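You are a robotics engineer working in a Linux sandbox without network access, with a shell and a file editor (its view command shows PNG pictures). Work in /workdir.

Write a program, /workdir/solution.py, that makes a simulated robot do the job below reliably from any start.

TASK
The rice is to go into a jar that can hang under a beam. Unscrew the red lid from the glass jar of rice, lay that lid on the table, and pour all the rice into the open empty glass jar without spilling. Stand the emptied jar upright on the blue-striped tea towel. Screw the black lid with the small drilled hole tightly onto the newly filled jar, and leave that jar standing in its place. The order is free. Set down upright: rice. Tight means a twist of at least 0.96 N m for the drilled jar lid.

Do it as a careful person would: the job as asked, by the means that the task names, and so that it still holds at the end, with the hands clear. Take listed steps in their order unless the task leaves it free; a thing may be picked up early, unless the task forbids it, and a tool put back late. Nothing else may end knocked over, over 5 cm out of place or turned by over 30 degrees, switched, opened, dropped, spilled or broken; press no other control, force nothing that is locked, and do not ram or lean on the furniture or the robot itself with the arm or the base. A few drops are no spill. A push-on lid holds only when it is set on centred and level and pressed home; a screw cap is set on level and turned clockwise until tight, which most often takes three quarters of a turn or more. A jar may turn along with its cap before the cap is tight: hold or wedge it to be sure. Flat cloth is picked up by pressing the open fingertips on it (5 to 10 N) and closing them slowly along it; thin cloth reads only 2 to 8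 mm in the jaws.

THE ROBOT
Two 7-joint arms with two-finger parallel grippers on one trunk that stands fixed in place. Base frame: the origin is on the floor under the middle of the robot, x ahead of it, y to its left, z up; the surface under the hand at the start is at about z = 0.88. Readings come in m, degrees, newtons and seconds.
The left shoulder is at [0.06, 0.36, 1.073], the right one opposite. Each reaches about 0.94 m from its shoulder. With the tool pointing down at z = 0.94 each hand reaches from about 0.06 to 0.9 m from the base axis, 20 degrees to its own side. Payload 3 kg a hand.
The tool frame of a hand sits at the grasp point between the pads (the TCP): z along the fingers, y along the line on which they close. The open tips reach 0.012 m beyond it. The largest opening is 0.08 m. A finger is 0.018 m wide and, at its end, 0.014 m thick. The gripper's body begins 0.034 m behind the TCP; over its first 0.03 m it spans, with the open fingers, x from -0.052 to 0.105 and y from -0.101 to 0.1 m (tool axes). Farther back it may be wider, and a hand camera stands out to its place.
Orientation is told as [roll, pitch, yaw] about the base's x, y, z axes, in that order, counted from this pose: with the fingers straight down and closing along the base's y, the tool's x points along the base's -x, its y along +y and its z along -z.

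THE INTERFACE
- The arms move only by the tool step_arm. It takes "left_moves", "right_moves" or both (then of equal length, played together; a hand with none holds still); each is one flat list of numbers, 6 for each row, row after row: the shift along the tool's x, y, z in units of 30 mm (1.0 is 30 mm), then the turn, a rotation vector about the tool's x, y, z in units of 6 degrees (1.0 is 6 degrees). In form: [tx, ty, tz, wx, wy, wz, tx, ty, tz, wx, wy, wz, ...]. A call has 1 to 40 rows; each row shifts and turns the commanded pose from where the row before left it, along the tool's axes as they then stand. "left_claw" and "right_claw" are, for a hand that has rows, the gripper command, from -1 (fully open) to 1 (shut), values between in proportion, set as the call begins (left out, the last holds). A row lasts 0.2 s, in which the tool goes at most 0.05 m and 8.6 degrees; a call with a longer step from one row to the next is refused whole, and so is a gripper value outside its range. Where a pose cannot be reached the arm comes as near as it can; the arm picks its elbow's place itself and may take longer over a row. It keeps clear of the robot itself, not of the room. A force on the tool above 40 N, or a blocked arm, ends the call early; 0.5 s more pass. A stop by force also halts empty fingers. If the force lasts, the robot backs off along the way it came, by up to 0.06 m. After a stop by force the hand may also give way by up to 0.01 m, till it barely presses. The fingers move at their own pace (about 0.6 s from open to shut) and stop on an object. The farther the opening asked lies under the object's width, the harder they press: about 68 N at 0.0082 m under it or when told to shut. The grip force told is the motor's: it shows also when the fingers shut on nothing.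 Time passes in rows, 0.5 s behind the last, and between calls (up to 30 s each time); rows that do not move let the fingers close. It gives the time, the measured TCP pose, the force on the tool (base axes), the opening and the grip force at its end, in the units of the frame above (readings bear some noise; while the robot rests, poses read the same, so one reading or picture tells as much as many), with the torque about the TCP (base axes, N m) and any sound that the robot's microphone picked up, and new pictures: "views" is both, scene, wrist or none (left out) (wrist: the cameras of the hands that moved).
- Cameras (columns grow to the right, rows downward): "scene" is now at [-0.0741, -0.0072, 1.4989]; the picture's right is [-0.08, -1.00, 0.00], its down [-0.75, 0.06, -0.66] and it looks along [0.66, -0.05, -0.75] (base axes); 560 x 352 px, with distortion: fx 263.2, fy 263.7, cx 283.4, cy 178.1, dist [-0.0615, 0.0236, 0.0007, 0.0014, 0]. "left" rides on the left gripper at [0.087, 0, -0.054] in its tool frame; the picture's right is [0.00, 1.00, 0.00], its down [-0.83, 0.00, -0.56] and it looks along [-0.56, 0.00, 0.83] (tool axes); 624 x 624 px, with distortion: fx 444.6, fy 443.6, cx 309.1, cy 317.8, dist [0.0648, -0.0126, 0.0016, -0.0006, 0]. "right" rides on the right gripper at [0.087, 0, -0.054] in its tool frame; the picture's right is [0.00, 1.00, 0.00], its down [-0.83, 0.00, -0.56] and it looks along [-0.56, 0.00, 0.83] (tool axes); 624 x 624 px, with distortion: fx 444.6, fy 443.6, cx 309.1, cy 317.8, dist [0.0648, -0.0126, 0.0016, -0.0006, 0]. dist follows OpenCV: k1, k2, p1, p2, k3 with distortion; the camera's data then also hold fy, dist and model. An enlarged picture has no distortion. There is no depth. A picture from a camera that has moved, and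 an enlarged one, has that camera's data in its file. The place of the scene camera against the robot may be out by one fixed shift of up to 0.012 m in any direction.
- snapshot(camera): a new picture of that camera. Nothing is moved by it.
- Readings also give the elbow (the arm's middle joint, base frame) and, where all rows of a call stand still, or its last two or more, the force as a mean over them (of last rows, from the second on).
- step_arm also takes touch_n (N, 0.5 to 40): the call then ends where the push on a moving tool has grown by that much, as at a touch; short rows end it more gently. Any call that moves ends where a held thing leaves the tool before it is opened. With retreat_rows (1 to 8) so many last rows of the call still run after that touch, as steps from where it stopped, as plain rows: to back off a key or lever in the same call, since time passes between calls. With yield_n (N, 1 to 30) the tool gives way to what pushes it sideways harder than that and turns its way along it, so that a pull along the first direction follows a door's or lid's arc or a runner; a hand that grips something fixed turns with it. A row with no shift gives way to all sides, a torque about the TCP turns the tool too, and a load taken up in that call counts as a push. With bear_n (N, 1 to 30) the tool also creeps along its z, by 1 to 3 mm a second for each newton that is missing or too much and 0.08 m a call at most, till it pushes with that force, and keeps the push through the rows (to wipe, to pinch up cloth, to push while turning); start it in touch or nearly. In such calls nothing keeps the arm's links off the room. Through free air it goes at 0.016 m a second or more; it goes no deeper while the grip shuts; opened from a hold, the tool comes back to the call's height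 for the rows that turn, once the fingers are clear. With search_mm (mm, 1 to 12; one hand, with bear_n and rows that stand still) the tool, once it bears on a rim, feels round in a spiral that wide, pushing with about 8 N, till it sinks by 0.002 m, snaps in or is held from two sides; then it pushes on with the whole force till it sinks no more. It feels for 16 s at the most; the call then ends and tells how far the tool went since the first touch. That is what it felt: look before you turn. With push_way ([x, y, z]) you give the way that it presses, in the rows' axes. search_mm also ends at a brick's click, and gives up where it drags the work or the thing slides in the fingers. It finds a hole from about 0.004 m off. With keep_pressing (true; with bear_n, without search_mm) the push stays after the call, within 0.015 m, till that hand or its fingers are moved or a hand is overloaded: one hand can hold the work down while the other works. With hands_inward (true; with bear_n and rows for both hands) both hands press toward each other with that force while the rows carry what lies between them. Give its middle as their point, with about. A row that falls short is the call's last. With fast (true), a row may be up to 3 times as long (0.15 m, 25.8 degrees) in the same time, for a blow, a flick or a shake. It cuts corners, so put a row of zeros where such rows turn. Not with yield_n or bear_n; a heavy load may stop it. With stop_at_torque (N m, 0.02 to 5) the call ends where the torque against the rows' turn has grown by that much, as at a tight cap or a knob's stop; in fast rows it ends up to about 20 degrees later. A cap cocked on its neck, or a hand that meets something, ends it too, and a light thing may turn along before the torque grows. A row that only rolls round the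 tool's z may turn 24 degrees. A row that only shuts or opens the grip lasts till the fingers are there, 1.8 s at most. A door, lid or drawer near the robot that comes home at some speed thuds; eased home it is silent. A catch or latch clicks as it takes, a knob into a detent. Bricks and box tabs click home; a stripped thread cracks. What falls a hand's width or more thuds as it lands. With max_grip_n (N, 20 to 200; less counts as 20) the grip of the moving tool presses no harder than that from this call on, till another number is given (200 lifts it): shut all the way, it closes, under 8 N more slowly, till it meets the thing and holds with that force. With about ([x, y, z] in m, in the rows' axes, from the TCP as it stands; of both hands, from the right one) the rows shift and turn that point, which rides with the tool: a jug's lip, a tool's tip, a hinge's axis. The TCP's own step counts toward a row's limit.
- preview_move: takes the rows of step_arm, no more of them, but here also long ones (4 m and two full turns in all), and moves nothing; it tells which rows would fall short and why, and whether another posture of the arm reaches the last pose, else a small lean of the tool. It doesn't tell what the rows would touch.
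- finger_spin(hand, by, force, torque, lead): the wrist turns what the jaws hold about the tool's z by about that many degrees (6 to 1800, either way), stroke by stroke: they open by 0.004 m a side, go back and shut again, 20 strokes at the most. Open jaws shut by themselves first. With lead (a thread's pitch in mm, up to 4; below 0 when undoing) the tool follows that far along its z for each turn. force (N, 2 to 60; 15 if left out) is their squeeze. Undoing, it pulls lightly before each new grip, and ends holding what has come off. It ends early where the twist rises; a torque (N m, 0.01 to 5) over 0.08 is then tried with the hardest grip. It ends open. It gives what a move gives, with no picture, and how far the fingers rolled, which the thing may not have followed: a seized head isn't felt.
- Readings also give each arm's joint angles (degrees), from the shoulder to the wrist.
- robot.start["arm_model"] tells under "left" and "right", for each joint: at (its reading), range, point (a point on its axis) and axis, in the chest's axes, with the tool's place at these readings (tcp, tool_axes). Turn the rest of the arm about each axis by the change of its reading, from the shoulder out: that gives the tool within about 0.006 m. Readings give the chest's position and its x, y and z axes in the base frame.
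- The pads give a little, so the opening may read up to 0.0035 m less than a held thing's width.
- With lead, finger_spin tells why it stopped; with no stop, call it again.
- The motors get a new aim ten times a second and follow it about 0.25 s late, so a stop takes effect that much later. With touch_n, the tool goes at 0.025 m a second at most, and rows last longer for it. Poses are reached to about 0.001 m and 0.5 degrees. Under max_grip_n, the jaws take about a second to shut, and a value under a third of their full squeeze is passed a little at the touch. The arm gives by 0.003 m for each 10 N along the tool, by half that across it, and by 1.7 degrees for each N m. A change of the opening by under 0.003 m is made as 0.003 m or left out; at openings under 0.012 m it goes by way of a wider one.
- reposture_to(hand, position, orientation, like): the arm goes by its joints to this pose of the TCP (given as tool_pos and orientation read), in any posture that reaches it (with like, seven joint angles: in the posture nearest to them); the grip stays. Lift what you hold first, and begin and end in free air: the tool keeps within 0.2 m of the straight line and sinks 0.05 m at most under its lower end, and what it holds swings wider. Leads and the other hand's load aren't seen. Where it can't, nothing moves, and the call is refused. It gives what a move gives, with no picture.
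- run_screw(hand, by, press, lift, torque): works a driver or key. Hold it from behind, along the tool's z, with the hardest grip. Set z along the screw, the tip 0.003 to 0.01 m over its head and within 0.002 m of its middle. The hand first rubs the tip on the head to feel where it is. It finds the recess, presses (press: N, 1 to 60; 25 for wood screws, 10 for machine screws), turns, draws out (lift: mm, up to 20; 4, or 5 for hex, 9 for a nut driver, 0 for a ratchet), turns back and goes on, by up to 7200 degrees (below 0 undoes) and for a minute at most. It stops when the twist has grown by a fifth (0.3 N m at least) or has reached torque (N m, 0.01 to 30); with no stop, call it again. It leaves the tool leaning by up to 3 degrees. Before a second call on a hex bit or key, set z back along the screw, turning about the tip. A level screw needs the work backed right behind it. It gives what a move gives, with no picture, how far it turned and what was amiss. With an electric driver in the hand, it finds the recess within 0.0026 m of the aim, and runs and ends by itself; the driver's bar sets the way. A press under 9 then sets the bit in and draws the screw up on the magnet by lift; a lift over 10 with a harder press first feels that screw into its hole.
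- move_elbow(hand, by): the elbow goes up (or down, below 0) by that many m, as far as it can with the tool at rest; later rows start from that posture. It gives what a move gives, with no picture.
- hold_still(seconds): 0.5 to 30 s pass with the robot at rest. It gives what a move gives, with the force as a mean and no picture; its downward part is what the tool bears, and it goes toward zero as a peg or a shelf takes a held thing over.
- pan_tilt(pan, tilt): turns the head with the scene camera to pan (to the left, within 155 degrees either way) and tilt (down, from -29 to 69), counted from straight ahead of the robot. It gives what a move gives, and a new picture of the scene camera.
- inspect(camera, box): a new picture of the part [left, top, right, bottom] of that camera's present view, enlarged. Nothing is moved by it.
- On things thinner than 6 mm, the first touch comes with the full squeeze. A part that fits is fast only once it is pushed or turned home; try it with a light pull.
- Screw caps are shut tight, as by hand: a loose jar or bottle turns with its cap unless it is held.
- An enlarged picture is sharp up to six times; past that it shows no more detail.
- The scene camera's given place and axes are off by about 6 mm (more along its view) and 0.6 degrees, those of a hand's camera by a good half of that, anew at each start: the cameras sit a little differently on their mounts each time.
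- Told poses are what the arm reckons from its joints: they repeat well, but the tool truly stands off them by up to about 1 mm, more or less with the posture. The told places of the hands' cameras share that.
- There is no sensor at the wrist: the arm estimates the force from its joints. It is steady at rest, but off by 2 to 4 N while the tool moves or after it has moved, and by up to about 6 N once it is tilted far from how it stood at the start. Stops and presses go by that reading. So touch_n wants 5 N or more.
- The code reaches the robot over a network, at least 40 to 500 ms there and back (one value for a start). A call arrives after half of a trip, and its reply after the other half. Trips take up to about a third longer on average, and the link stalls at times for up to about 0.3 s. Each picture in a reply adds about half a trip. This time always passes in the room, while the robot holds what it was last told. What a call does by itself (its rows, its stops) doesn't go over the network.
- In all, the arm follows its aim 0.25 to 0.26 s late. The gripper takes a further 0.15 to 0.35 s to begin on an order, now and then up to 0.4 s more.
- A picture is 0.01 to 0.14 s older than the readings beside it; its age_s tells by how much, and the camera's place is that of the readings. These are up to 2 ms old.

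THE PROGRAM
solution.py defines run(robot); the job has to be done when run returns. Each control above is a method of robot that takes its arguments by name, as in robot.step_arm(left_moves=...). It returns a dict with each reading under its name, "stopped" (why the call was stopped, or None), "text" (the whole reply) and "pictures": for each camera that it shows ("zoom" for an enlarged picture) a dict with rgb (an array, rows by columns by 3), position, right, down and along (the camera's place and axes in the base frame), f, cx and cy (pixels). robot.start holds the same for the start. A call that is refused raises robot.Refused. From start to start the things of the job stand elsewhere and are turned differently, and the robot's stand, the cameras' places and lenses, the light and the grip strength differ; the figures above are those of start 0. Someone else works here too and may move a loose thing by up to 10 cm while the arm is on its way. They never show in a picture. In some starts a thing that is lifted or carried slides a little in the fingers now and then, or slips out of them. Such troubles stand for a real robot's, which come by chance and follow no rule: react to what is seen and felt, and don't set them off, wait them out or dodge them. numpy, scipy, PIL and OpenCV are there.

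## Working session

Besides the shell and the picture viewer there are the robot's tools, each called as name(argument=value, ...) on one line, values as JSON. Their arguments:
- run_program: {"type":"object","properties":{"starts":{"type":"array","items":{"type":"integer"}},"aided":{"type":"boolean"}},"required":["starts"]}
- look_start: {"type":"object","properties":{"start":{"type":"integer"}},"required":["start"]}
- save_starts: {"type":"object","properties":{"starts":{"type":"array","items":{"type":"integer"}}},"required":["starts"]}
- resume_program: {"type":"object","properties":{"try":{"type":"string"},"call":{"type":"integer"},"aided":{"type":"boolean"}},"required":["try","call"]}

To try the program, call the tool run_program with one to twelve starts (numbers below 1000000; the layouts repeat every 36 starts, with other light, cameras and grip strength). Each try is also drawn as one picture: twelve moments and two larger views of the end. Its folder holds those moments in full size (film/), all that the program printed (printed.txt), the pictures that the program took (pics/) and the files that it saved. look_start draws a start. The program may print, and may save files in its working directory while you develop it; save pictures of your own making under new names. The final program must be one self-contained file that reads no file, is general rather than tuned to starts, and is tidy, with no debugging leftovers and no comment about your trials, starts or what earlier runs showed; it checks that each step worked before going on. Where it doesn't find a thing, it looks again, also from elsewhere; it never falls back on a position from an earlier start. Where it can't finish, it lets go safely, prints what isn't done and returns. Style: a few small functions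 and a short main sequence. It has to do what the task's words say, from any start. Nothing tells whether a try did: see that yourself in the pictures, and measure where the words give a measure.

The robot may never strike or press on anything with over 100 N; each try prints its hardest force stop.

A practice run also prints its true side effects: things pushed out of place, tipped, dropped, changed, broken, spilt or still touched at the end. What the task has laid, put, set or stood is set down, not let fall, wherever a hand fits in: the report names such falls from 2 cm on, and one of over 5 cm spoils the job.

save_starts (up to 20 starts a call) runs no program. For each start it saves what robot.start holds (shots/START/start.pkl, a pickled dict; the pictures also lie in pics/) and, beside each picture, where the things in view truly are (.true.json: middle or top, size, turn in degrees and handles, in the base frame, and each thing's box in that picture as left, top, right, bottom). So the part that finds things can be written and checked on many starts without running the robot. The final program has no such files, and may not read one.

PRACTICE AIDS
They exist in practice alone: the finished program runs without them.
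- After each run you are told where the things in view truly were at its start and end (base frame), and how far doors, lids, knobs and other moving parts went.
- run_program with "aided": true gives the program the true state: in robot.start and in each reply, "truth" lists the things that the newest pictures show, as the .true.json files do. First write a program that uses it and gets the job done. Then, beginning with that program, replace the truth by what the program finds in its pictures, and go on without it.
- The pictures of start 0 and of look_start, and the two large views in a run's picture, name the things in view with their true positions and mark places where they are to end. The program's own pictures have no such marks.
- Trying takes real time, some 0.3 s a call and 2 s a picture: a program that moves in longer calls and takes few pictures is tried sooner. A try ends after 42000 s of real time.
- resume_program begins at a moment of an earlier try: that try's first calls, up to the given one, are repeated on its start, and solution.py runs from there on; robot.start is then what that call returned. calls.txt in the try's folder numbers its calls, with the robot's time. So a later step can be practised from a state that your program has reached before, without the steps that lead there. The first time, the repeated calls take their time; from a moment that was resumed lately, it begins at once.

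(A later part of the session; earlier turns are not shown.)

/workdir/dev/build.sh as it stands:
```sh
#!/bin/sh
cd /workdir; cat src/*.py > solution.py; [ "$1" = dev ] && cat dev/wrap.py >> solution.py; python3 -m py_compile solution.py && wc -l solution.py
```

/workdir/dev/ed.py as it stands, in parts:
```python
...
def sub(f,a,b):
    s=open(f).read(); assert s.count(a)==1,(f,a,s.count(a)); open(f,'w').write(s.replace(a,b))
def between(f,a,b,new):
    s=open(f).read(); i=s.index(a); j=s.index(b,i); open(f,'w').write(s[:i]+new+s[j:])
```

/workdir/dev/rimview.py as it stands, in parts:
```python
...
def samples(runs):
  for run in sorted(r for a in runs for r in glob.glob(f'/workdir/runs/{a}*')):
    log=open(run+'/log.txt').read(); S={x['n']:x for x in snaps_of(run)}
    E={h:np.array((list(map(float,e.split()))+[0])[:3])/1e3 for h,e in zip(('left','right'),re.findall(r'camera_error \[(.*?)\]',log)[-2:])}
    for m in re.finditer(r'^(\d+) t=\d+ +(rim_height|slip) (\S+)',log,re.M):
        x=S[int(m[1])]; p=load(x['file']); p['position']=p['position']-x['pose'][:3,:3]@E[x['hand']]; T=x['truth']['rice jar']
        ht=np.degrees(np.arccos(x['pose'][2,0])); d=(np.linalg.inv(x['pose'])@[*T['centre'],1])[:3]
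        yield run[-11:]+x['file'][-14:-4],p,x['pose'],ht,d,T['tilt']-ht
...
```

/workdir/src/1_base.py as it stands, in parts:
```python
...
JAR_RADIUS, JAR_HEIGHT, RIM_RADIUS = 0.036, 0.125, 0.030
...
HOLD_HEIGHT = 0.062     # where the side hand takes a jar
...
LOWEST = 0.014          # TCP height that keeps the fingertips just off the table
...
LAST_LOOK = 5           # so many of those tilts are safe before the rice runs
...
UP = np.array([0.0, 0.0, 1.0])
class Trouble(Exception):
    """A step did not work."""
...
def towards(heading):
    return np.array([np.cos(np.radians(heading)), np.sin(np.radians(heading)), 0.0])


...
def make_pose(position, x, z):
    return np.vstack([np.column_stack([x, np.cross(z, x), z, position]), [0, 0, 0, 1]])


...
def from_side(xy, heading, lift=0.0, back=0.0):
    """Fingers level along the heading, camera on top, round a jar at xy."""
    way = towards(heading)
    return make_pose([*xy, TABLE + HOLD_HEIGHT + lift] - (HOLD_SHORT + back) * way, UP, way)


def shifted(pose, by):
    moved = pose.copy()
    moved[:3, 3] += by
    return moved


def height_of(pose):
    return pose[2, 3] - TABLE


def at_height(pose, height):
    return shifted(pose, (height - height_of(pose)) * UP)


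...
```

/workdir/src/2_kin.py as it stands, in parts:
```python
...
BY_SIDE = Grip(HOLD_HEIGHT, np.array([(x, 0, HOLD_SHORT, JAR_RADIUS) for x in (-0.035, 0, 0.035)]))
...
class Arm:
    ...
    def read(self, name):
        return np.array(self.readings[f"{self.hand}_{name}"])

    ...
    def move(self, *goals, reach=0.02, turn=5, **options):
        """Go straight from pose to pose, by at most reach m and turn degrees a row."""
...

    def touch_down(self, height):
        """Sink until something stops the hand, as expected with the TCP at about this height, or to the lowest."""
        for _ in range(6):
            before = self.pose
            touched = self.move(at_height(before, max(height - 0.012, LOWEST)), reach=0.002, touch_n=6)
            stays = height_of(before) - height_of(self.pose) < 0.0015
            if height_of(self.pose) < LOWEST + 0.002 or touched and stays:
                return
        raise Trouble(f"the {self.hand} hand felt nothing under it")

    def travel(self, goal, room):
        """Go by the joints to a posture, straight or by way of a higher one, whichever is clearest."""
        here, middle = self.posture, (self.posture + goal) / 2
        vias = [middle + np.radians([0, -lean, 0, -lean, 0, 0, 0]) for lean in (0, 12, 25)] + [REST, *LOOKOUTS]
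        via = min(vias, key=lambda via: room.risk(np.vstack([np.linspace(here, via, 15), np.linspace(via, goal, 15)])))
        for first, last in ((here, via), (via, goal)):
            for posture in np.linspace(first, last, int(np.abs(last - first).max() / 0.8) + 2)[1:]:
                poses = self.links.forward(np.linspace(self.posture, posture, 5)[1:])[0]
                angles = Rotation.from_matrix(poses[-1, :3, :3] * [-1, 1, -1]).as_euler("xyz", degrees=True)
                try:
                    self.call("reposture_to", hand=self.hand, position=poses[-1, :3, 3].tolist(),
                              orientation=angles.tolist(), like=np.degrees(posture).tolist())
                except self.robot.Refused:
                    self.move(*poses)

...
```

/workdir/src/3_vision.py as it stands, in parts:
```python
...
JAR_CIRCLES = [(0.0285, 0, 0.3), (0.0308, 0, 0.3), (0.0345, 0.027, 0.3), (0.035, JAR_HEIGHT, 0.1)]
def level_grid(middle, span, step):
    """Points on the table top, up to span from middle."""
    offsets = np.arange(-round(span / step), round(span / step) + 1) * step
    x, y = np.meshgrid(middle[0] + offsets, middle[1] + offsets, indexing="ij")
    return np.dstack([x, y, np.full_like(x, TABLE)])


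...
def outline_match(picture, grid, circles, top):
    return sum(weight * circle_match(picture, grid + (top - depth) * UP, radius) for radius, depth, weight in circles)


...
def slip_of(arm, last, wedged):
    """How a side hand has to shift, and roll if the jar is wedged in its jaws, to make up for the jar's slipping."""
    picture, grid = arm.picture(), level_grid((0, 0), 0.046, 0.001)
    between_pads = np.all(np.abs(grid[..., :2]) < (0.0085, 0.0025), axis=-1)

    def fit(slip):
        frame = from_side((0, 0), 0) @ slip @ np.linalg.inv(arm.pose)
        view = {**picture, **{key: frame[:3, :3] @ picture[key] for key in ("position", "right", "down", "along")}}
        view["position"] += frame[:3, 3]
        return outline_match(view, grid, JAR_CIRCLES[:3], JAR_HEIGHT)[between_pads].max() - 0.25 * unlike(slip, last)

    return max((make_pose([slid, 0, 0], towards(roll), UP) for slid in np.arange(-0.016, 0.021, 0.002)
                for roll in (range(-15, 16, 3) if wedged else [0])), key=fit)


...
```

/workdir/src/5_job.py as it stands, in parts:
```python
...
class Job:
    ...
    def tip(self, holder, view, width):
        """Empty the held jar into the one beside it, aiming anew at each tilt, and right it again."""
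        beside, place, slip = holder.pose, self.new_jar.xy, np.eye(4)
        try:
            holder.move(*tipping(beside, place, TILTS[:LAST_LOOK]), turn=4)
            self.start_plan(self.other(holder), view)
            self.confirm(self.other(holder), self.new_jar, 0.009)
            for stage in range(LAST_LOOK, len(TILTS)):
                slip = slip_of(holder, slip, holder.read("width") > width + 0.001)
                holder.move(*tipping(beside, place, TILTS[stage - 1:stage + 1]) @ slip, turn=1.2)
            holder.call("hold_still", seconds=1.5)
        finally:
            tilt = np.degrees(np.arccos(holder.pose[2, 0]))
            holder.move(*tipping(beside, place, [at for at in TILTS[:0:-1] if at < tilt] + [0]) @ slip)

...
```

```bash
cd /workdir; cp -r src dev/src_v4; cat > dev/t_slip.py <<'E'
exec(open('/workdir/dev/rimview.py').read().split("if __name__")[0])
import time
class A: pass
def scores(p,pose,roll=0):
    grid=level_grid((0,0),0.046,0.001); bp=np.all(np.abs(grid[...,:2])<(0.0085,0.0025),axis=-1); out=[]
    for slid in np.arange(-0.016,0.047,0.002):
        slip=make_pose([slid,0,0],towards(roll),UP)
        frame=from_side((0,0),0)@slip@np.linalg.inv(pose)
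        view={**p,**{k:frame[:3,:3]@p[k] for k in("position","right","down","along")}}; view["position"]=view["position"]+frame[:3,3]
        out.append(outline_match(view,grid,JAR_CIRCLES[:3],JAR_HEIGHT)[bp].max())
    return np.array(out)
S=np.arange(-16,47,2)
for name,p,pose,ht,d,roll in samples(sys.argv[1:]):
    s=scores(p,pose); true=-d[0]*1e3
    pen=s-0.25*15*np.abs(S)/1e3
    if ht<65 or '91' in name: print(name,'%.0f true %.0f'%(ht,true),'best',S[s.argmax()],'%.2f'%s.max(),'pen',S[pen.argmax()],'near %.2f far %.2f'%(s[S<=20].max(),s[S>20].max()), np.round(s[::2],2) if '91' in name else '')
E
python3 dev/t_slip.py 032 033 034
```

```text
Traceback (most recent call last):
  File "/workdir/dev/t_slip.py", line 1, in <module>
    exec(open('/workdir/dev/rimview.py').read().split("if __name__")[0])
    ~~~~^^^^^^^^^^^^^^^^^^^^^^^^^^^^^^^^^^^^^^^^^^^^^^^^^^^^^^^^^^^^^^^^
  File "<string>", line 1
    exec(open('/workdir/dev/cal.py').read().split("
                                                  ^
SyntaxError: unterminated string literal (detected at line 1)
```

```bash
cd /workdir; sed -i '1s/.*/exec(open("\/workdir\/dev\/rimview.py").read().rsplit("if __name__",1)[0])/' dev/t_slip.py; python3 dev/t_slip.py 032 033 034
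```

```text
032_start42s/160_left 60 true -2 best -4 0.47 pen -4 near 0.47 far 0.18 
032_start65s/256_left 60 true -1 best -2 0.44 pen -2 near 0.44 far 0.19 
032_start72s/210_left 60 true -1 best 0 0.35 pen 0 near 0.35 far 0.14 
032_start73s/188_left 60 true -0 best 0 0.24 pen 0 near 0.24 far 0.06 
032_start74/209_right 60 true -2 best -2 0.47 pen -2 near 0.47 far 0.18 
032_start76s/161_left 60 true 0 best 0 0.34 pen 0 near 0.34 far 0.14 
033_start65/170_right 60 true -0 best 0 0.45 pen 0 near 0.45 far 0.19 
033_start74s/190_left 60 true -1 best 0 0.29 pen 0 near 0.29 far 0.13 
033_start79s/165_left 60 true 0 best -2 0.32 pen -2 near 0.32 far 0.12 
033_start80s/168_left 60 true 0 best 0 0.32 pen 0 near 0.32 far 0.17 
033_start81s/167_left 60 true 2 best 0 0.29 pen 0 near 0.29 far 0.15 
033_start82s/169_left 60 true 5 best 4 0.35 pen 2 near 0.35 far 0.21 
033_start83s/183_left 60 true -0 best 0 0.34 pen 0 near 0.34 far 0.16 
034_start86s/170_left 60 true -0 best 0 0.41 pen 0 near 0.41 far 0.17 
034_start88s/177_left 60 true -1 best 0 0.37 pen 0 near 0.37 far 0.12 
034_start89s/161_left 60 true -0 best -2 0.39 pen -2 near 0.39 far 0.17 
034_start91s/164_left 60 true 35 best 36 0.41 pen 36 near 0.13 far 0.41 [-0.06 -0.04 -0.01  0.01  0.06  0.02  0.06  0.08  0.11  0.13  0.12  0.17  0.25  0.41  0.34  0.24]
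034_start91s/167_left 75 true 36 best 38 0.45 pen 38 near 0.16 far 0.45 [-0.01 -0.01 -0.04  0.01  0.07  0.05  0.13  0.12  0.13  0.15  0.13  0.17  0.26  0.44  0.4   0.25]
034_start91s/169_left 90 true 36 best 38 0.45 pen 38 near 0.24 far 0.45 [-0.01  0.02  0.03 -0.    0.02  0.14  0.14  0.14  0.2   0.22  0.28  0.25  0.29  0.43  0.41  0.31]
034_start91s/171_left 105 true 36 best 38 0.41 pen 38 near 0.15 far 0.41 [-0.03 -0.04 -0.01 -0.01  0.04  0.03  0.05  0.09  0.11  0.13  0.17  0.17  0.25  0.37  0.39  0.28]
034_start91s/174_left 120 true 36 best 38 0.35 pen 38 near 0.06 far 0.35 [-0.    0.   -0.03 -0.06 -0.   -0.03 -0.    0.03  0.03  0.06  0.09  0.11  0.2   0.3   0.33  0.23]
034_start91s/176_left 138 true 35 best 38 0.42 pen 38 near 0.10 far 0.42 [-0.03 -0.03  0.01 -0.07 -0.04 -0.05 -0.01  0.03  0.08  0.06  0.05  0.1   0.18  0.37  0.38  0.23]
034_start91s/178_left 153 true 36 best 38 0.46 pen 36 near 0.15 far 0.46 [-0.02 -0.03 -0.03  0.03  0.08  0.11  0.09  0.11  0.14  0.12  0.18  0.24  0.34  0.45  0.44  0.32]
034_start92s/252_left 60 true 3 best 2 0.37 pen 2 near 0.37 far 0.14 
034_start93s/189_left 60 true -1 best 0 0.39 pen 0 near 0.39 far 0.14 
034_start93s/191_left 75 true -0 best 0 0.39 pen 0 near 0.39 far 0.15 [0.1  0.06 0.11 0.18 0.39 0.18 0.12 0.12 0.21 0.15 0.13 0.15 0.08 0.08 0.08 0.11]
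034_start94s/172_left 60 true -1 best 0 0.40 pen 0 near 0.40 far 0.28 
034_start95s/169_left 60 true -1 best -2 0.43 pen -2 near 0.43 far 0.18 
034_start96s/175_left 60 true -1 best -2 0.40 pen -2 near 0.40 far 0.22 
```

```bash
cd /workdir; python3 - <<'E'
exec(open('/workdir/dev/ed.py').read())
sub(V,"np.arange(-0.016, 0.021, 0.002)\n","np.arange(-0.016, 0.047, 0.002)\n")
between(K,"    def touch_down(self, height):","    def travel(self, goal, room):",'''    def touch_down(self, height):
        """Sink until something stops the hand; a stop well over the expected TCP height has to come twice."""
        last_stop = np.inf
        for _ in range(6):
            touched = self.move(at_height(self.pose, max(height - 0.012, LOWEST)), reach=0.002, touch_n=6)
            stop = height_of(self.pose)
            if stop < LOWEST + 0.002 or touched and (stop < height + 0.006 or stop > last_stop - 0.0015):
                return
            last_stop = stop
            self.move(shifted(self.pose, 0.004 * UP))
        raise Trouble(f"the {self.hand} hand felt nothing under it")

''')
sub(J,'''                slip = slip_of(holder, slip, holder.read("width") > width + 0.001)
''','''                slip = slip_of(holder, slip, holder.read("width") > width + 0.001)
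                holder.grip = BY_SIDE._replace(height=HOLD_HEIGHT + max(slip[0, 3], 0))
                if stage == LAST_LOOK and slip[0, 3] > 0.018:
                    raise Trouble("the rice jar has slid too far in the hand")
''')
E
cat dev/ed.py; sed -n '/def touch_down/,/def travel/p' src/2_kin.py; dev/build.sh dev
```

```text
B,K,V,P,J=['/workdir/src/'+n for n in('1_base.py','2_kin.py','3_vision.py','4_plan.py','5_job.py')]
def sub(f,a,b):
    s=open(f).read(); assert s.count(a)==1,(f,a,s.count(a)); open(f,'w').write(s.replace(a,b))
def between(f,a,b,new):
    s=open(f).read(); i=s.index(a); j=s.index(b,i); open(f,'w').write(s[:i]+new+s[j:])
    def touch_down(self, height):
        """Sink until something stops the hand; a stop well over the expected TCP height has to come twice."""
        last_stop = np.inf
        for _ in range(6):
            touched = self.move(at_height(self.pose, max(height - 0.012, LOWEST)), reach=0.002, touch_n=6)
            stop = height_of(self.pose)
            if stop < LOWEST + 0.002 or touched and (stop < height + 0.006 or stop > last_stop - 0.0015):
                return
            last_stop = stop
            self.move(shifted(self.pose, 0.004 * UP))
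        raise Trouble(f"the {self.hand} hand felt nothing under it")

    def travel(self, goal, room):
1186 solution.py
```

```bash
cd /workdir; python3 - <<'E'
exec(open('/workdir/dev/ed.py').read())
between(K,"    def touch_down(self, height):","    def travel(self, goal, room):",'''    def touch_down(self, height):
        """Sink until something stops the hand; a stop well over the expected TCP height has to come twice."""
        last_stop = np.inf
        while self.move(at_height(self.pose, max(height - 0.03, LOWEST)), reach=0.002, touch_n=6):
            stop = height_of(self.pose)
            if stop < height + 0.006 or stop > last_stop - 0.0015:
                return
            last_stop = stop
            self.move(shifted(self.pose, 0.004 * UP))
        if height > LOWEST:
            raise Trouble(f"the {self.hand} hand felt nothing under it")

''')
E
dev/build.sh dev
```

```text
1186 solution.py
```

run_program(starts=[91,97,99,100,102,103,104,105,106], aided=true)

```text
start 91: the program ran to its end; ended at 452 s after 243 calls; force stops 0; side effects: none; picture: runs/035_start91/film.png
truly, at the start (base frame, m): rice jar middle [0.291, 0.006, 0.942], turned 73.0 degrees; jam jar middle [0.468, -0.077, 0.942], turned -170.0 degrees; tea towel middle [0.722, 0.199, 0.881], its own corners [[0.538, 0.329, 0.882], [0.536, 0.086, 0.881], [0.897, 0.077, 0.882], [0.9, 0.32, 0.882]], 100% lying open; jar lid middle [0.291, 0.006, 1.001], turned 73.0 degrees
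truly, at the end (base frame, m): rice jar middle [0.631, 0.195, 0.943], turned 134.0 degrees; jam jar middle [0.468, -0.076, 0.942], turned -172.0 degrees; tea towel middle [0.722, 0.199, 0.881], its own corners [[0.538, 0.329, 0.882], [0.536, 0.086, 0.881], [0.897, 0.077, 0.882], [0.9, 0.32, 0.882]], 100% lying open; gear slider middle [0.614, -0.591, 1.133], slid to 0.0 (shut 0.0, open 0.01); drill driver chuck middle [0.663, -0.505, 1.098], turned to 0.0 degrees (shut 0.0, open 360.0); drill driver direction switch middle [0.617, -0.576, 1.062], slid to 0.004 (shut -0.004, open 0.004); drill driver middle [0.61, -0.586, 1.017], turned 55.0 degrees; drill driver trigger middle [0.63, -0.563, 1.043], slid to -0.0 (shut 0.0, open 0.009)
truly, parts that move: drill driver chuck turns from 0 (shut) to 360 (open) degrees: 0 at the start, 0 to 0 on the way, 0 at the end; drill driver trigger slides from 0 (shut) to 9 (open) mm: -0 at the start, -0 to -0 on the way, -0 at the end; gear slider slides from 0 (shut) to 10 (open) mm: 0 at the start, 0 to 0 on the way, 0 at the end; drill driver direction switch slides from -4 (shut) to 4 (open) mm: 4 at the start, 4 to 4 on the way, 4 at the end; drill driver battery release turns from 0 (shut) to 10 (open) degrees: -0 at the start, -0 to -0 on the way, -0 at the end
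Done.

start 97: the program ran to its end; ended at 443 s after 236 calls; force stops 0; side effects: none; picture: runs/035_start97/film.png
truly, at the start (base frame, m): rice jar middle [0.298, -0.297, 0.942], turned 25.0 degrees; jam jar middle [0.518, 0.094, 0.942], turned -51.0 degrees; tea towel middle [0.672, 0.299, 0.881], its own corners [[0.488, 0.429, 0.882], [0.486, 0.186, 0.881], [0.847, 0.177, 0.882], [0.85, 0.42, 0.882]], 100% lying open; drill driver chuck middle [0.613, -0.405, 1.098], turned to 0.0 degrees (shut 0.0, open 360.0); gear slider middle [0.564, -0.491, 1.133], slid to 0.0 (shut 0.0, open 0.01); jar lid middle [0.298, -0.297, 1.001], turned 25.0 degrees; timber block middle [0.54, -0.11, 0.902], turned -86.0 degrees; drill driver direction switch middle [0.567, -0.476, 1.062], slid to 0.004 (shut -0.004, open 0.004); drill driver trigger middle [0.58, -0.463, 1.043], slid to -0.0 (shut 0.0, open 0.009); drill driver middle [0.56, -0.486, 1.017], turned 55.0 degrees
truly, at the end (base frame, m): rice jar middle [0.641, 0.296, 0.943], turned 59.0 degrees; jam jar middle [0.519, 0.095, 0.942], turned -54.0 degrees; tea towel middle [0.672, 0.299, 0.881], its own corners [[0.488, 0.429, 0.882], [0.486, 0.186, 0.881], [0.847, 0.177, 0.882], [0.85, 0.42, 0.882]], 100% lying open; gear slider middle [0.564, -0.491, 1.133], slid to 0.0 (shut 0.0, open 0.01); drill driver direction switch middle [0.567, -0.476, 1.062], slid to 0.004 (shut -0.004, open 0.004); drill driver middle [0.56, -0.486, 1.017], turned 55.0 degrees; drill driver chuck middle [0.613, -0.405, 1.098], turned to 0.0 degrees (shut 0.0, open 360.0); drill driver trigger middle [0.58, -0.463, 1.043], slid to -0.0 (shut 0.0, open 0.009)
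truly, parts that move: drill driver chuck turns from 0 (shut) to 360 (open) degrees: 0 at the start, 0 to 0 on the way, 0 at the end; gear slider slides from 0 (shut) to 10 (open) mm: 0 at the start, 0 to 0 on the way, 0 at the end; drill driver direction switch slides from -4 (shut) to 4 (open) mm: 4 at the start, 4 to 4 on the way, 4 at the end; drill driver trigger slides from 0 (shut) to 9 (open) mm: -0 at the start, -0 to -0 on the way, -0 at the end; drill driver battery release turns from 0 (shut) to 10 (open) degrees: -0 at the start, -0 to -0 on the way, -0 at the end
Done.

start 99: the program ran to its end; ended at 693 s after 310 calls; force stops 0; side effects: none; picture: runs/035_start99/film.png
truly, at the start (base frame, m): rice jar middle [0.356, -0.315, 0.942], turned 128.0 degrees; jam jar middle [0.361, -0.1, 0.942], turned 68.0 degrees; tea towel middle [0.672, 0.299, 0.881], its own corners [[0.488, 0.429, 0.882], [0.486, 0.186, 0.881], [0.847, 0.177, 0.882], [0.85, 0.42, 0.882]], 100% lying open; drill driver chuck middle [0.613, -0.405, 1.098], turned to 0.0 degrees (shut 0.0, open 360.0); gear slider middle [0.564, -0.491, 1.133], slid to 0.0 (shut 0.0, open 0.01); drill driver direction switch middle [0.567, -0.476, 1.062], slid to 0.004 (shut -0.004, open 0.004); jar lid middle [0.356, -0.315, 1.001], turned 128.0 degrees; drill driver trigger middle [0.58, -0.463, 1.043], slid to -0.0 (shut 0.0, open 0.009); drill driver middle [0.56, -0.486, 1.017], turned 55.0 degrees
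truly, at the end (base frame, m): rice jar middle [0.585, 0.304, 0.943], turned -144.0 degrees; jam jar middle [0.361, -0.1, 0.942], turned 66.0 degrees; tea towel middle [0.672, 0.299, 0.881], its own corners [[0.488, 0.429, 0.882], [0.486, 0.186, 0.881], [0.847, 0.177, 0.882], [0.85, 0.42, 0.882]], 100% lying open; gear slider middle [0.564, -0.491, 1.133], slid to 0.0 (shut 0.0, open 0.01); drill driver middle [0.56, -0.486, 1.017], turned 55.0 degrees; drill driver chuck middle [0.613, -0.405, 1.098], turned to 0.0 degrees (shut 0.0, open 360.0); drill driver trigger middle [0.58, -0.463, 1.043], slid to -0.0 (shut 0.0, open 0.009)
truly, parts that move: drill driver chuck turns from 0 (shut) to 360 (open) degrees: 0 at the start, 0 to 0 on the way, 0 at the end; gear slider slides from 0 (shut) to 10 (open) mm: 0 at the start, 0 to 0 on the way, 0 at the end; drill driver direction switch slides from -4 (shut) to 4 (open) mm: 4 at the start, 4 to 4 on the way, 4 at the end; drill driver trigger slides from 0 (shut) to 9 (open) mm: -0 at the start, -0 to -0 on the way, -0 at the end; drill driver battery release turns from 0 (shut) to 10 (open) degrees: -0 at the start, -0 to -0 on the way, -0 at the end
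While laying the red lid on the table: the red lid slipped out of the hand.
Done.

start 100: the program ran to its end; ended at 1299 s after 617 calls; force stops 0; side effects: none; picture: runs/035_start100/film.png
truly, at the start (base frame, m): rice jar middle [0.608, -0.266, 0.942], turned 58.0 degrees; jam jar middle [0.45, -0.067, 0.942], turned 101.0 degrees; tea towel middle [0.546, 0.404, 0.881], its own corners [[0.325, 0.366, 0.882], [0.495, 0.193, 0.881], [0.757, 0.442, 0.882], [0.586, 0.615, 0.882]], 100% lying open; jar lid middle [0.608, -0.266, 1.001], turned 58.0 degrees
truly, at the end (base frame, m): rice jar middle [0.51, 0.386, 0.943], turned 150.0 degrees; jam jar middle [0.461, -0.062, 0.942], turned 104.0 degrees; tea towel middle [0.546, 0.404, 0.881], its own corners [[0.325, 0.366, 0.882], [0.495, 0.193, 0.881], [0.757, 0.442, 0.882], [0.586, 0.615, 0.882]], 100% lying open
truly, parts that move: drill driver chuck turns from 0 (shut) to 360 (open) degrees: 0 at the start, 0 to 0 on the way, 0 at the end; drill driver trigger slides from 0 (shut) to 9 (open) mm: -0 at the start, -0 to -0 on the way, -0 at the end; gear slider slides from 0 (shut) to 10 (open) mm: 0 at the start, 0 to 0 on the way, 0 at the end; drill driver direction switch slides from -4 (shut) to 4 (open) mm: 4 at the start, 4 to 4 on the way, 4 at the end; drill driver battery release turns from 0 (shut) to 10 (open) degrees: -0 at the start, -0 to -0 on the way, -0 at the end
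While setting the black lid on: the black lid slipped out of the hand.
While setting the black lid on: the black lid is not where it was.
While tightening the black lid: the black lid does not get tight.
While tightening the black lid: the black lid does not get tight.
While tightening the black lid: the black lid does not get tight.
While tightening the black lid: the black lid does not get tight.
Not done: tightening the black lid; leaving the filled jar in its place

start 102: the program ran to its end; ended at 515 s after 265 calls; force stops 0; side effects: none; picture: runs/035_start102/film.png
truly, at the start (base frame, m): rice jar middle [0.34, -0.375, 0.942], turned 53.0 degrees; jam jar middle [0.456, -0.042, 0.942], turned -81.0 degrees; tea towel middle [0.672, 0.15, 0.881], its own corners [[0.488, 0.279, 0.882], [0.486, 0.036, 0.881], [0.847, 0.027, 0.882], [0.85, 0.27, 0.882]], 100% lying open; drill driver chuck middle [0.613, -0.555, 1.098], turned to 0.0 degrees (shut 0.0, open 360.0); drill driver trigger middle [0.58, -0.613, 1.043], slid to -0.0 (shut 0.0, open 0.009); jar lid middle [0.34, -0.375, 1.001], turned 53.0 degrees; drill driver middle [0.56, -0.636, 1.017], turned 55.0 degrees
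truly, at the end (base frame, m): rice jar middle [0.579, 0.146, 0.944], turned 29.0 degrees; jam jar middle [0.454, -0.042, 0.942], turned -84.0 degrees; tea towel middle [0.672, 0.15, 0.881], its own corners [[0.488, 0.279, 0.882], [0.486, 0.036, 0.881], [0.847, 0.027, 0.882], [0.85, 0.27, 0.882]], 100% lying open; gear slider middle [0.564, -0.64, 1.133], slid to 0.0 (shut 0.0, open 0.01); drill driver chuck middle [0.613, -0.555, 1.098], turned to 0.0 degrees (shut 0.0, open 360.0); drill driver direction switch middle [0.568, -0.626, 1.062], slid to 0.004 (shut -0.004, open 0.004); drill driver middle [0.56, -0.636, 1.017], turned 55.0 degrees; drill driver trigger middle [0.58, -0.613, 1.043], slid to -0.0 (shut 0.0, open 0.009); drill driver battery release middle [0.602, -0.574, 0.91], turned to -0.0 degrees (shut 0.0, open 10.0)
truly, parts that move: drill driver chuck turns from 0 (shut) to 360 (open) degrees: 0 at the start, 0 to 0 on the way, 0 at the end; drill driver trigger slides from 0 (shut) to 9 (open) mm: -0 at the start, -0 to -0 on the way, -0 at the end; drill driver battery release turns from 0 (shut) to 10 (open) degrees: -0 at the start, -0 to -0 on the way, -0 at the end; gear slider slides from 0 (shut) to 10 (open) mm: 0 at the start, 0 to 0 on the way, 0 at the end; drill driver direction switch slides from -4 (shut) to 4 (open) mm: 4 at the start, 4 to 4 on the way, 4 at the end
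Done.

start 103: the program ran to its end; ended at 501 s after 241 calls; force stops 0; side effects: none; picture: runs/035_start103/film.png
truly, at the start (base frame, m): rice jar middle [0.481, -0.011, 0.942], turned -177.0 degrees; jam jar middle [0.462, -0.213, 0.942], turned -115.0 degrees; tea towel middle [0.722, 0.149, 0.881], its own corners [[0.538, 0.279, 0.882], [0.536, 0.036, 0.881], [0.897, 0.027, 0.882], [0.9, 0.27, 0.882]], 100% lying open; drill driver chuck middle [0.663, -0.555, 1.098], turned to 0.0 degrees (shut 0.0, open 360.0); gear slider middle [0.614, -0.641, 1.133], slid to 0.0 (shut 0.0, open 0.01); jar lid middle [0.481, -0.011, 1.001], turned -177.0 degrees; drill driver trigger middle [0.63, -0.613, 1.043], slid to -0.0 (shut 0.0, open 0.009); timber block middle [0.59, -0.26, 0.902], turned -86.0 degrees; drill driver middle [0.61, -0.636, 1.017], turned 55.0 degrees; wood screw middle [0.596, -0.449, 0.887], turned 166.0 degrees; wood screw middle [0.564, -0.45, 0.887], turned 16.0 degrees
truly, at the end (base frame, m): rice jar middle [0.692, 0.163, 0.943], turned -147.0 degrees; jam jar middle [0.46, -0.212, 0.942], turned -117.0 degrees; tea towel middle [0.722, 0.149, 0.881], its own corners [[0.538, 0.279, 0.882], [0.536, 0.036, 0.881], [0.897, 0.027, 0.882], [0.9, 0.27, 0.882]], 100% lying open; gear slider middle [0.614, -0.641, 1.133], slid to 0.0 (shut 0.0, open 0.01); drill driver chuck middle [0.663, -0.555, 1.098], turned to 0.0 degrees (shut 0.0, open 360.0); drill driver direction switch middle [0.617, -0.626, 1.062], slid to 0.004 (shut -0.004, open 0.004); drill driver middle [0.61, -0.636, 1.017], turned 55.0 degrees; drill driver trigger middle [0.63, -0.613, 1.043], slid to -0.0 (shut 0.0, open 0.009)
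truly, parts that move: drill driver chuck turns from 0 (shut) to 360 (open) degrees: 0 at the start, 0 to 0 on the way, 0 at the end; gear slider slides from 0 (shut) to 10 (open) mm: 0 at the start, 0 to 0 on the way, 0 at the end; drill driver trigger slides from 0 (shut) to 9 (open) mm: -0 at the start, -0 to -0 on the way, -0 at the end; drill driver direction switch slides from -4 (shut) to 4 (open) mm: 4 at the start, 4 to 4 on the way, 4 at the end; drill driver battery release turns from 0 (shut) to 10 (open) degrees: -0 at the start, -0 to -0 on the way, -0 at the end
Done.

start 104: the program ran to its end; ended at 548 s after 248 calls; force stops 0; side effects: none; picture: runs/035_start104/film.png
truly, at the start (base frame, m): rice jar middle [0.51, -0.016, 0.942], turned -54.0 degrees; jam jar middle [0.252, -0.061, 0.942], turned -155.0 degrees; tea towel middle [0.672, 0.199, 0.881], its own corners [[0.488, 0.329, 0.882], [0.486, 0.086, 0.881], [0.847, 0.077, 0.882], [0.85, 0.32, 0.882]], 100% lying open; jar lid middle [0.51, -0.016, 1.001], turned -54.0 degrees; drill driver chuck middle [0.613, -0.505, 1.098], turned to 0.0 degrees (shut 0.0, open 360.0); timber block middle [0.54, -0.21, 0.902], turned -86.0 degrees
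truly, at the end (base frame, m): rice jar middle [0.58, 0.2, 0.943], turned -22.0 degrees; jam jar middle [0.253, -0.061, 0.942], turned -155.0 degrees; tea towel middle [0.672, 0.199, 0.881], its own corners [[0.488, 0.329, 0.882], [0.486, 0.086, 0.881], [0.847, 0.077, 0.882], [0.85, 0.32, 0.882]], 100% lying open; gear slider middle [0.564, -0.591, 1.133], slid to 0.0 (shut 0.0, open 0.01); drill driver chuck middle [0.613, -0.505, 1.098], turned to 0.0 degrees (shut 0.0, open 360.0); drill driver middle [0.56, -0.586, 1.017], turned 55.0 degrees; drill driver trigger middle [0.58, -0.563, 1.043], slid to -0.0 (shut 0.0, open 0.009); battery pack middle [0.574, -0.573, 0.906], turned 53.0 degrees; drill driver battery release middle [0.602, -0.524, 0.91], turned to -0.0 degrees (shut 0.0, open 10.0)
truly, parts that move: drill driver chuck turns from 0 (shut) to 360 (open) degrees: 0 at the start, 0 to 0 on the way, 0 at the end; gear slider slides from 0 (shut) to 10 (open) mm: 0 at the start, 0 to 0 on the way, 0 at the end; drill driver trigger slides from 0 (shut) to 9 (open) mm: -0 at the start, -0 to -0 on the way, -0 at the end; drill driver battery release turns from 0 (shut) to 10 (open) degrees: -0 at the start, -0 to -0 on the way, -0 at the end; drill driver direction switch slides from -4 (shut) to 4 (open) mm: 4 at the start, 4 to 4 on the way, 4 at the end
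Done.

start 105: the program ran to its end; ended at 529 s after 245 calls; force stops 0; side effects: none; picture: runs/035_start105/film.png
truly, at the start (base frame, m): rice jar middle [0.277, -0.182, 0.942], turned 106.0 degrees; jam jar middle [0.4, -0.117, 0.942], turned -168.0 degrees; tea towel middle [0.672, 0.199, 0.881], its own corners [[0.488, 0.329, 0.882], [0.486, 0.086, 0.881], [0.847, 0.077, 0.882], [0.85, 0.32, 0.882]], 100% lying open; drill driver chuck middle [0.613, -0.505, 1.098], turned to 0.0 degrees (shut 0.0, open 360.0); gear slider middle [0.564, -0.591, 1.133], slid to 0.0 (shut 0.0, open 0.01); jar lid middle [0.277, -0.182, 1.001], turned 106.0 degrees; drill driver trigger middle [0.58, -0.563, 1.043], slid to -0.0 (shut 0.0, open 0.009); drill driver middle [0.56, -0.586, 1.017], turned 55.0 degrees; timber block middle [0.54, -0.21, 0.902], turned -86.0 degrees
truly, at the end (base frame, m): rice jar middle [0.583, 0.204, 0.943], turned -165.0 degrees; jam jar middle [0.401, -0.116, 0.942], turned -152.0 degrees; tea towel middle [0.672, 0.199, 0.881], its own corners [[0.488, 0.329, 0.882], [0.486, 0.086, 0.881], [0.847, 0.077, 0.882], [0.85, 0.32, 0.882]], 100% lying open; gear slider middle [0.564, -0.591, 1.133], slid to 0.0 (shut 0.0, open 0.01); drill driver chuck middle [0.613, -0.505, 1.098], turned to 0.0 degrees (shut 0.0, open 360.0); drill driver middle [0.56, -0.586, 1.017], turned 55.0 degrees; drill driver trigger middle [0.58, -0.563, 1.043], slid to -0.0 (shut 0.0, open 0.009); battery pack middle [0.574, -0.573, 0.906], turned 53.0 degrees; drill driver battery release middle [0.602, -0.524, 0.91], turned to -0.0 degrees (shut 0.0, open 10.0)
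truly, parts that move: drill driver chuck turns from 0 (shut) to 360 (open) degrees: 0 at the start, 0 to 0 on the way, 0 at the end; gear slider slides from 0 (shut) to 10 (open) mm: 0 at the start, 0 to 0 on the way, 0 at the end; drill driver trigger slides from 0 (shut) to 9 (open) mm: -0 at the start, -0 to -0 on the way, -0 at the end; drill driver battery release turns from 0 (shut) to 10 (open) degrees: -0 at the start, -0 to -0 on the way, -0 at the end; drill driver direction switch slides from -4 (shut) to 4 (open) mm: 4 at the start, 4 to 4 on the way, 4 at the end
Done.

start 106: the program ran to its end; ended at 522 s after 247 calls; force stops 0; side effects: none; picture: runs/035_start106/film.png
truly, at the start (base frame, m): rice jar middle [0.374, -0.206, 0.942], turned 160.0 degrees; jam jar middle [0.232, 0.049, 0.942], turned 145.0 degrees; tea towel middle [0.672, 0.149, 0.881], its own corners [[0.488, 0.279, 0.882], [0.486, 0.036, 0.881], [0.847, 0.027, 0.882], [0.85, 0.27, 0.882]], 100% lying open; jar lid middle [0.374, -0.206, 1.001], turned 160.0 degrees; timber block middle [0.54, -0.26, 0.902], turned -86.0 degrees; drill driver chuck middle [0.613, -0.555, 1.098], turned to 0.0 degrees (shut 0.0, open 360.0)
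truly, at the end (base frame, m): rice jar middle [0.579, 0.147, 0.943], turned 160.0 degrees; jam jar middle [0.233, 0.049, 0.942], turned 143.0 degrees; tea towel middle [0.672, 0.149, 0.881], its own corners [[0.488, 0.279, 0.882], [0.486, 0.036, 0.881], [0.847, 0.027, 0.882], [0.85, 0.27, 0.882]], 100% lying open; gear slider middle [0.564, -0.641, 1.133], slid to 0.0 (shut 0.0, open 0.01); drill driver chuck middle [0.613, -0.555, 1.098], turned to 0.0 degrees (shut 0.0, open 360.0); drill driver direction switch middle [0.567, -0.626, 1.062], slid to 0.004 (shut -0.004, open 0.004); drill driver middle [0.56, -0.636, 1.017], turned 55.0 degrees; drill driver trigger middle [0.58, -0.613, 1.043], slid to -0.0 (shut 0.0, open 0.009); drill driver battery release middle [0.602, -0.574, 0.91], turned to -0.0 degrees (shut 0.0, open 10.0)
truly, parts that move: drill driver chuck turns from 0 (shut) to 360 (open) degrees: 0 at the start, 0 to 0 on the way, 0 at the end; drill driver trigger slides from 0 (shut) to 9 (open) mm: -0 at the start, -0 to -0 on the way, -0 at the end; drill driver battery release turns from 0 (shut) to 10 (open) degrees: -0 at the start, -0 to -0 on the way, -0 at the end; gear slider slides from 0 (shut) to 10 (open) mm: 0 at the start, 0 to 0 on the way, 0 at the end; drill driver direction switch slides from -4 (shut) to 4 (open) mm: 4 at the start, 4 to 4 on the way, 4 at the end
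Done.
```

```bash
cd /workdir; python3 dev/sum.py 035_start99 035_start100 | cut -c1-200; grep -n "set_lid_on" -A40 runs/035_start100/log.txt | head -75 | cut -c1-200
```

```text
== 035_start100 ['606', 't=1277']
  cam ['[ 0.7171  2.4912 -0.    ]', '[-0.2591 -6.6906  2.    ]'] min match 0.54 errs 3 3 1 0 1 1 3 1 27 27 27 1 6 7 5 4 10 5 4 4 4 3 2 1 1
  slips -2,0.0/0,0 -4,0.0/-0,-0 -4,0.0/-1,0 -4,0.0/-1,-0 -8,0.0/-5,0 -8,0.0/-5,0 -8,0.0/-5,-0
   178 t=321    moved drilled jar lid [0.593, -0.122, 0.907] tilt 146 FREE (was [0.353, 0.127, 0.886])
   178 t=321   !! set_lid_on the black lid slipped out of the hand 
   207 t=361   !! look the black lid is not where it was 0.19
   217 t=376   !! look the black lid is not where it was 0.29
   263 t=445   !! look the black lid is not where it was 0.35
   263 t=445   !! pick the black lid is not where it was 
   263 t=445   !! set_lid_on the black lid is not where it was 
   320 t=549    right [0.4533, -0.0706, 1.0188] F [-1.2, 1.0, 10.6] Tz 0.01 -0.09 w 0.0663 g 56.5  lid -135.0 [0.454, -0.071, 1.011] jar 101.0
   363 t=655    left [0.4616, -0.064, 1.0074] F [-1.7, 0.7, 7.8] Tz -0.1 -0.04 w 0.0694 g 68.1  lid -1.0 [0.463, -0.066, 1.01] jar 103.0
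   384 t=715   !! tighten the black lid does not get tight 
   437 t=843    left [0.4593, -0.0576, 1.0079] F [-5.1, -1.7, 10.8] Tz -0.16 0.08 w 0.0683 g 67.3  lid -142.0 [0.461, -0.06, 1.011] jar 105.0
   458 t=903   !! tighten the black lid does not get tight 
   511 t=1030    left [0.4667, -0.0607, 1.0068] F [0.6, -1.3, 8.4] Tz -0.06 0.2 w 0.0673 g 67.9  lid 73.0 [0.469, -0.063, 1.011] jar 105.0
   532 t=1090   !! tighten the black lid does not get tight 
   585 t=1217    left [0.4628, -0.0559, 1.0081] F [-8.1, -2.8, 13.7] Tz -0.15 0.27 w 0.0679 g 67.2  lid -74.0 [0.464, -0.057, 1.011] jar 104.0
   606 t=1277   !! tighten the black lid does not get tight 
   sounds {'heard: thud, thud'}
== 035_start99 ['308', 't=688']
  cam ['[-1.4119 -3.397  -2.    ]', '[-1.7653 -0.9658  4.    ]'] min match 0.52 errs 1 0 0 1 0 1 1 1 1 0 1 0 2 0 0 1 2 3 2 2 0
  slips 0,0.0/-1,1 0,0.0/-1,0 0,0.0/-1,0 0,0.0/-0,-0 0,0.0/-1,-0 0,0.0/-1,-0 0,0.0/-1,0
   79 t=150 shift rice jar  
   131 t=306    moved jar lid [0.343, -0.358, 0.889] tilt 6 FREE (was [0.411, 0.079, 1.061])
   131 t=306   !! carry the red lid slipped out of the hand 
   131 t=306   !! lay_lid the red lid slipped out of the hand 
   132 t=308    moved jar lid [0.343, -0.358, 0.885] tilt 0 FREE (was [0.343, -0.358, 0.889])
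   167 t=371 shift red lid  
   292 t=657    right [0.3586, -0.1, 1.0073] F [-1.2, 0.1, -0.9] Tz -0.33 0.48 w 0.0664 g 65.0 ight hand): the torque grew by the amount asked; the commanded pose is now the
   sounds {'heard: thud'}
50:166 t=297 set_lid_on
51-173 t=309 pick right black lid 
52-174 t=309   look right black lid [0.3535 0.1283] shift 0.7 match 0.54 err [-0.5  1.3] tool [-1.3  0.5]
53-176 t=314    right {'touch_n': 8} [0.3535, 0.1282, 0.8941] F [-0.1, -0.9, -0.4] Tz 0.12 -0.19 w 0.08 g 0.1 
54-178 t=321    moved drilled jar lid [0.593, -0.122, 0.907] tilt 146 FREE (was [0.353, 0.127, 0.886])
55-178 t=321    right {} [0.4501, -0.066, 1.1442] F [1.1, 1.9, -0.2] Tz 0.19 -0.07 w 0.0548 g 0.1 ight hand): the held thing left the tool; the commanded pose is now the measured one
56:178 t=321   !! set_lid_on the black lid slipped out of the hand 
57-178 t=321 withdraw
58:183 t=331 set_lid_on
59-183 t=331 survey 
60-183 t=331 withdraw
61-207 t=361   !! look the black lid is not where it was 0.19
62-217 t=376   !! look the black lid is not where it was 0.29
63-217 t=376 survey 
64-217 t=376 withdraw
65-251 t=426   look left black lid [ 0.5715 -0.139 ] shift 6.6 match 0.81 err [-21.5 -17. ] tool [ 10.1 -25.5]
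66-262 t=445 pick right black lid 
67-263 t=445   !! look the black lid is not where it was 0.35
68-263 t=445   !! pick the black lid is not where it was 
69:263 t=445   !! set_lid_on the black lid is not where it was 
70-263 t=445 withdraw
71:270 t=456 set_lid_on
72-270 t=456 survey 
73-270 t=456 withdraw
74-296 t=490   look left black lid [ 0.572  -0.1393] shift 2.1 match 0.81 err [-21.  -17.3] tool [ -4.6 -26.8]
75-309 t=513 pick right black lid 
76-310 t=513   look right black lid [ 0.574  -0.1408] shift 2.5 match 0.86 err [-19.  -18.8] tool [ -6.9 -25.8]
77-312 t=517    right {'touch_n': 8} [0.5745, -0.1405, 0.8941] F [0.3, -0.8, 1.6] Tz -0.04 -0.04 w 0.08 g 0.1 
78-313 t=519    moved drilled jar lid [0.574, -0.141, 0.886] tilt 180  in right [ 0 -1  8]
79-315 t=525   look right second jar [ 0.4502 -0.066 ] shift 0.5 match 0.68 err [0.2 1. ] tool [0.3 1. ]
80-317 t=530    right {'touch_n': 6} [0.4511, -0.0659, 1.0189] F [1.3, 1.0, 3.0] Tz 0.19 -0.36 w 0.0663 g 57.9 ight hand): the force on the tool changed by as much as was asked; the commanded pose now
81-319 t=532    right {'touch_n': 6} [0.4512, -0.0659, 1.0192] F [0.2, -0.6, 1.9] Tz 0.04 -0.31 w 0.0663 g 57.8 ght hand): the force on the tool changed by as much as was asked; the commanded pose now
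82-320 t=549    right {'bear_n': 10, 'search_mm': 5} [0.4533, -0.0706, 1.0188] F [-1.2, 1.0, 10.6] Tz 0.01 -0.09 w 0.0663 g 56.5  lid -135.0 [0.454, -0.071, 1.011] jar 101.0
83-321 t=551    moved drilled jar lid [0.456, -0.066, 1.01] tilt 180  in right [0 6 9]
84-323 t=553   look right second jar [ 0.4557 -0.065 ] shift 5.6 match 0.70 err [5.7 2. ] tool [-4.   4.6]
85-323 t=553 tighten
86-323 t=553 hold second jar
87-323 t=553   plan_hold second jar [ 0.4557 -0.065 ] 24 [('right', 120, np.float64(10.9)), ('right', 120, np.float64(10.9))] 3s
88-327 t=561   look right second jar [ 0.4572 -0.0665] shift 2.1 match 0.66 err [7.2 0.5] tool [-0.   6.6]
89-334 t=571   look left second jar [ 0.4542 -0.064 ] shift 3.9 match 0.71 err [4.2 3. ] tool [0.5 5.2]
90-336 t=576    moved jam jar [0.455, -0.064, 0.943] tilt 0  in right [1 0 4]
91-336 t=576    moved drilled jar lid [0.46, -0.064, 1.011] tilt 180  in right [69  4  1]
92-337 t=576   look left second jar [ 0.4582 -0.0615] shift 4.7 match 0.69 err [3.2 2.5] tool [0.5 4.1]
93-343 t=591    left {'bear_n': 8, 'stop_at_torque': 1.4} [0.4576, -0.0631, 1.008] F [-4.5, -1.7, 9.4] Tz -0.24 0.02 w 0.0676 g 67.7  lid 169.0 [0.458, -0.066, 1.011] jar 101.0
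94-348 t=604    left {'bear_n': 8, 'stop_at_torque': 1.4} [0.458, -0.0624, 1.0085] F [-1.8, -2.9, 8.5] Tz -0.23 0.07 w 0.0685 g 67.2  lid 113.0 [0.458, -0.064, 1.011] jar 102.0
95-353 t=617    left {'bear_n': 8, 'stop_at_torque': 1.4} [0.4583, -0.0629, 1.0076] F [-2.2, -0.3, 10.3] Tz -0.05 -0.08 w 0.0691 g 68.0  lid 56.0 [0.459, -0.064, 1.011] jar 102.0
96-358 t=631    left {'bear_n': 8, 'stop_at_torque': 1.4} [0.4579, -0.0622, 1.0082] F [-2.0, -2.3, 7.3] Tz -0.13 -0.03 w 0.0694 g 67.7  lid 0.0 [0.458, -0.065, 1.011] jar 102.0
97-363 t=655    moved drilled jar lid [0.463, -0.066, 1.01] tilt 180  in left [-2 -1 -3] in right [68  6 -2]
98-363 t=655    left {'bear_n': 10, 'search_mm': 5} [0.4616, -0.064, 1.0074] F [-1.7, 0.7, 7.8] Tz -0.1 -0.04 w 0.0694 g 68.1  lid -1.0 [0.463, -0.066, 1.01] jar 103.0
99-364 t=661    left {'bear_n': 8, 'stop_at_torque': 1.4} [0.4587, -0.0653, 1.0075] F [-3.7, -3.8, 7.7] Tz -0.09 0.0 w 0.0694 g 68.1  lid -57.0 [0.459, -0.067, 1.011] jar 103.0
100-369 t=675    moved drilled jar lid [0.458, -0.068, 1.011] tilt 180  in left [-5  0 -3] in right [69  1 -1]
101-369 t=675    left {'bear_n': 8, 'stop_at_torque': 1.4} [0.4582, -0.0627, 1.0076] F [-0.1, -1.7, 7.2] Tz -0.13 0.09 w 0.0687 g 67.6  lid -111.0 [0.458, -0.068, 1.011] jar 103.0
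102-373 t=682    moved drilled jar lid [0.46, -0.064, 1.011] tilt 180  in left [-3 -1 -3] in right [69  5  1]
103-374 t=688    left {'bear_n': 8, 'stop_at_torque': 1.4} [0.4577, -0.062, 1.008] F [-4.1, -1.6, 7.2] Tz 0.04 0.25 w 0.0676 g 67.4  lid -165.0 [0.458, -0.065, 1.011] jar 103.0
104-379 t=702    left {'bear_n': 8, 'stop_at_torque': 1.4} [0.4578, -0.0615, 1.008] F [-5.2, -1.5, 11.1] Tz 0.06 0.18 w 0.0673 g 67.8  lid 138.0 [0.458, -0.064, 1.011] jar 103.0
105-384 t=715    left {'bear_n': 8, 'stop_at_torque': 1.4} [0.4582, -0.0627, 1.0087] F [-1.7, -4.1, 6.2] Tz 0.0 0.12 w 0.0683 g 67.7  lid 82.0 [0.459, -0.063, 1.011] jar 103.0
106-384 t=715   !! tighten the black lid does not get tight 
107-384 t=715 withdraw
108-395 t=737 tighten
109-395 t=737 hold second jar
110-395 t=737   plan_hold second jar [ 0.4582 -0.0615] 24 [('right', 120, np.float64(10.9)), ('right', 120, np.float64(10.9))] 3s
111-401 t=748   look right second jar [ 0.4537 -0.0555] shift 7.5 match 0.56 err [-0.3  9.5] tool [-0.   4.5]
```

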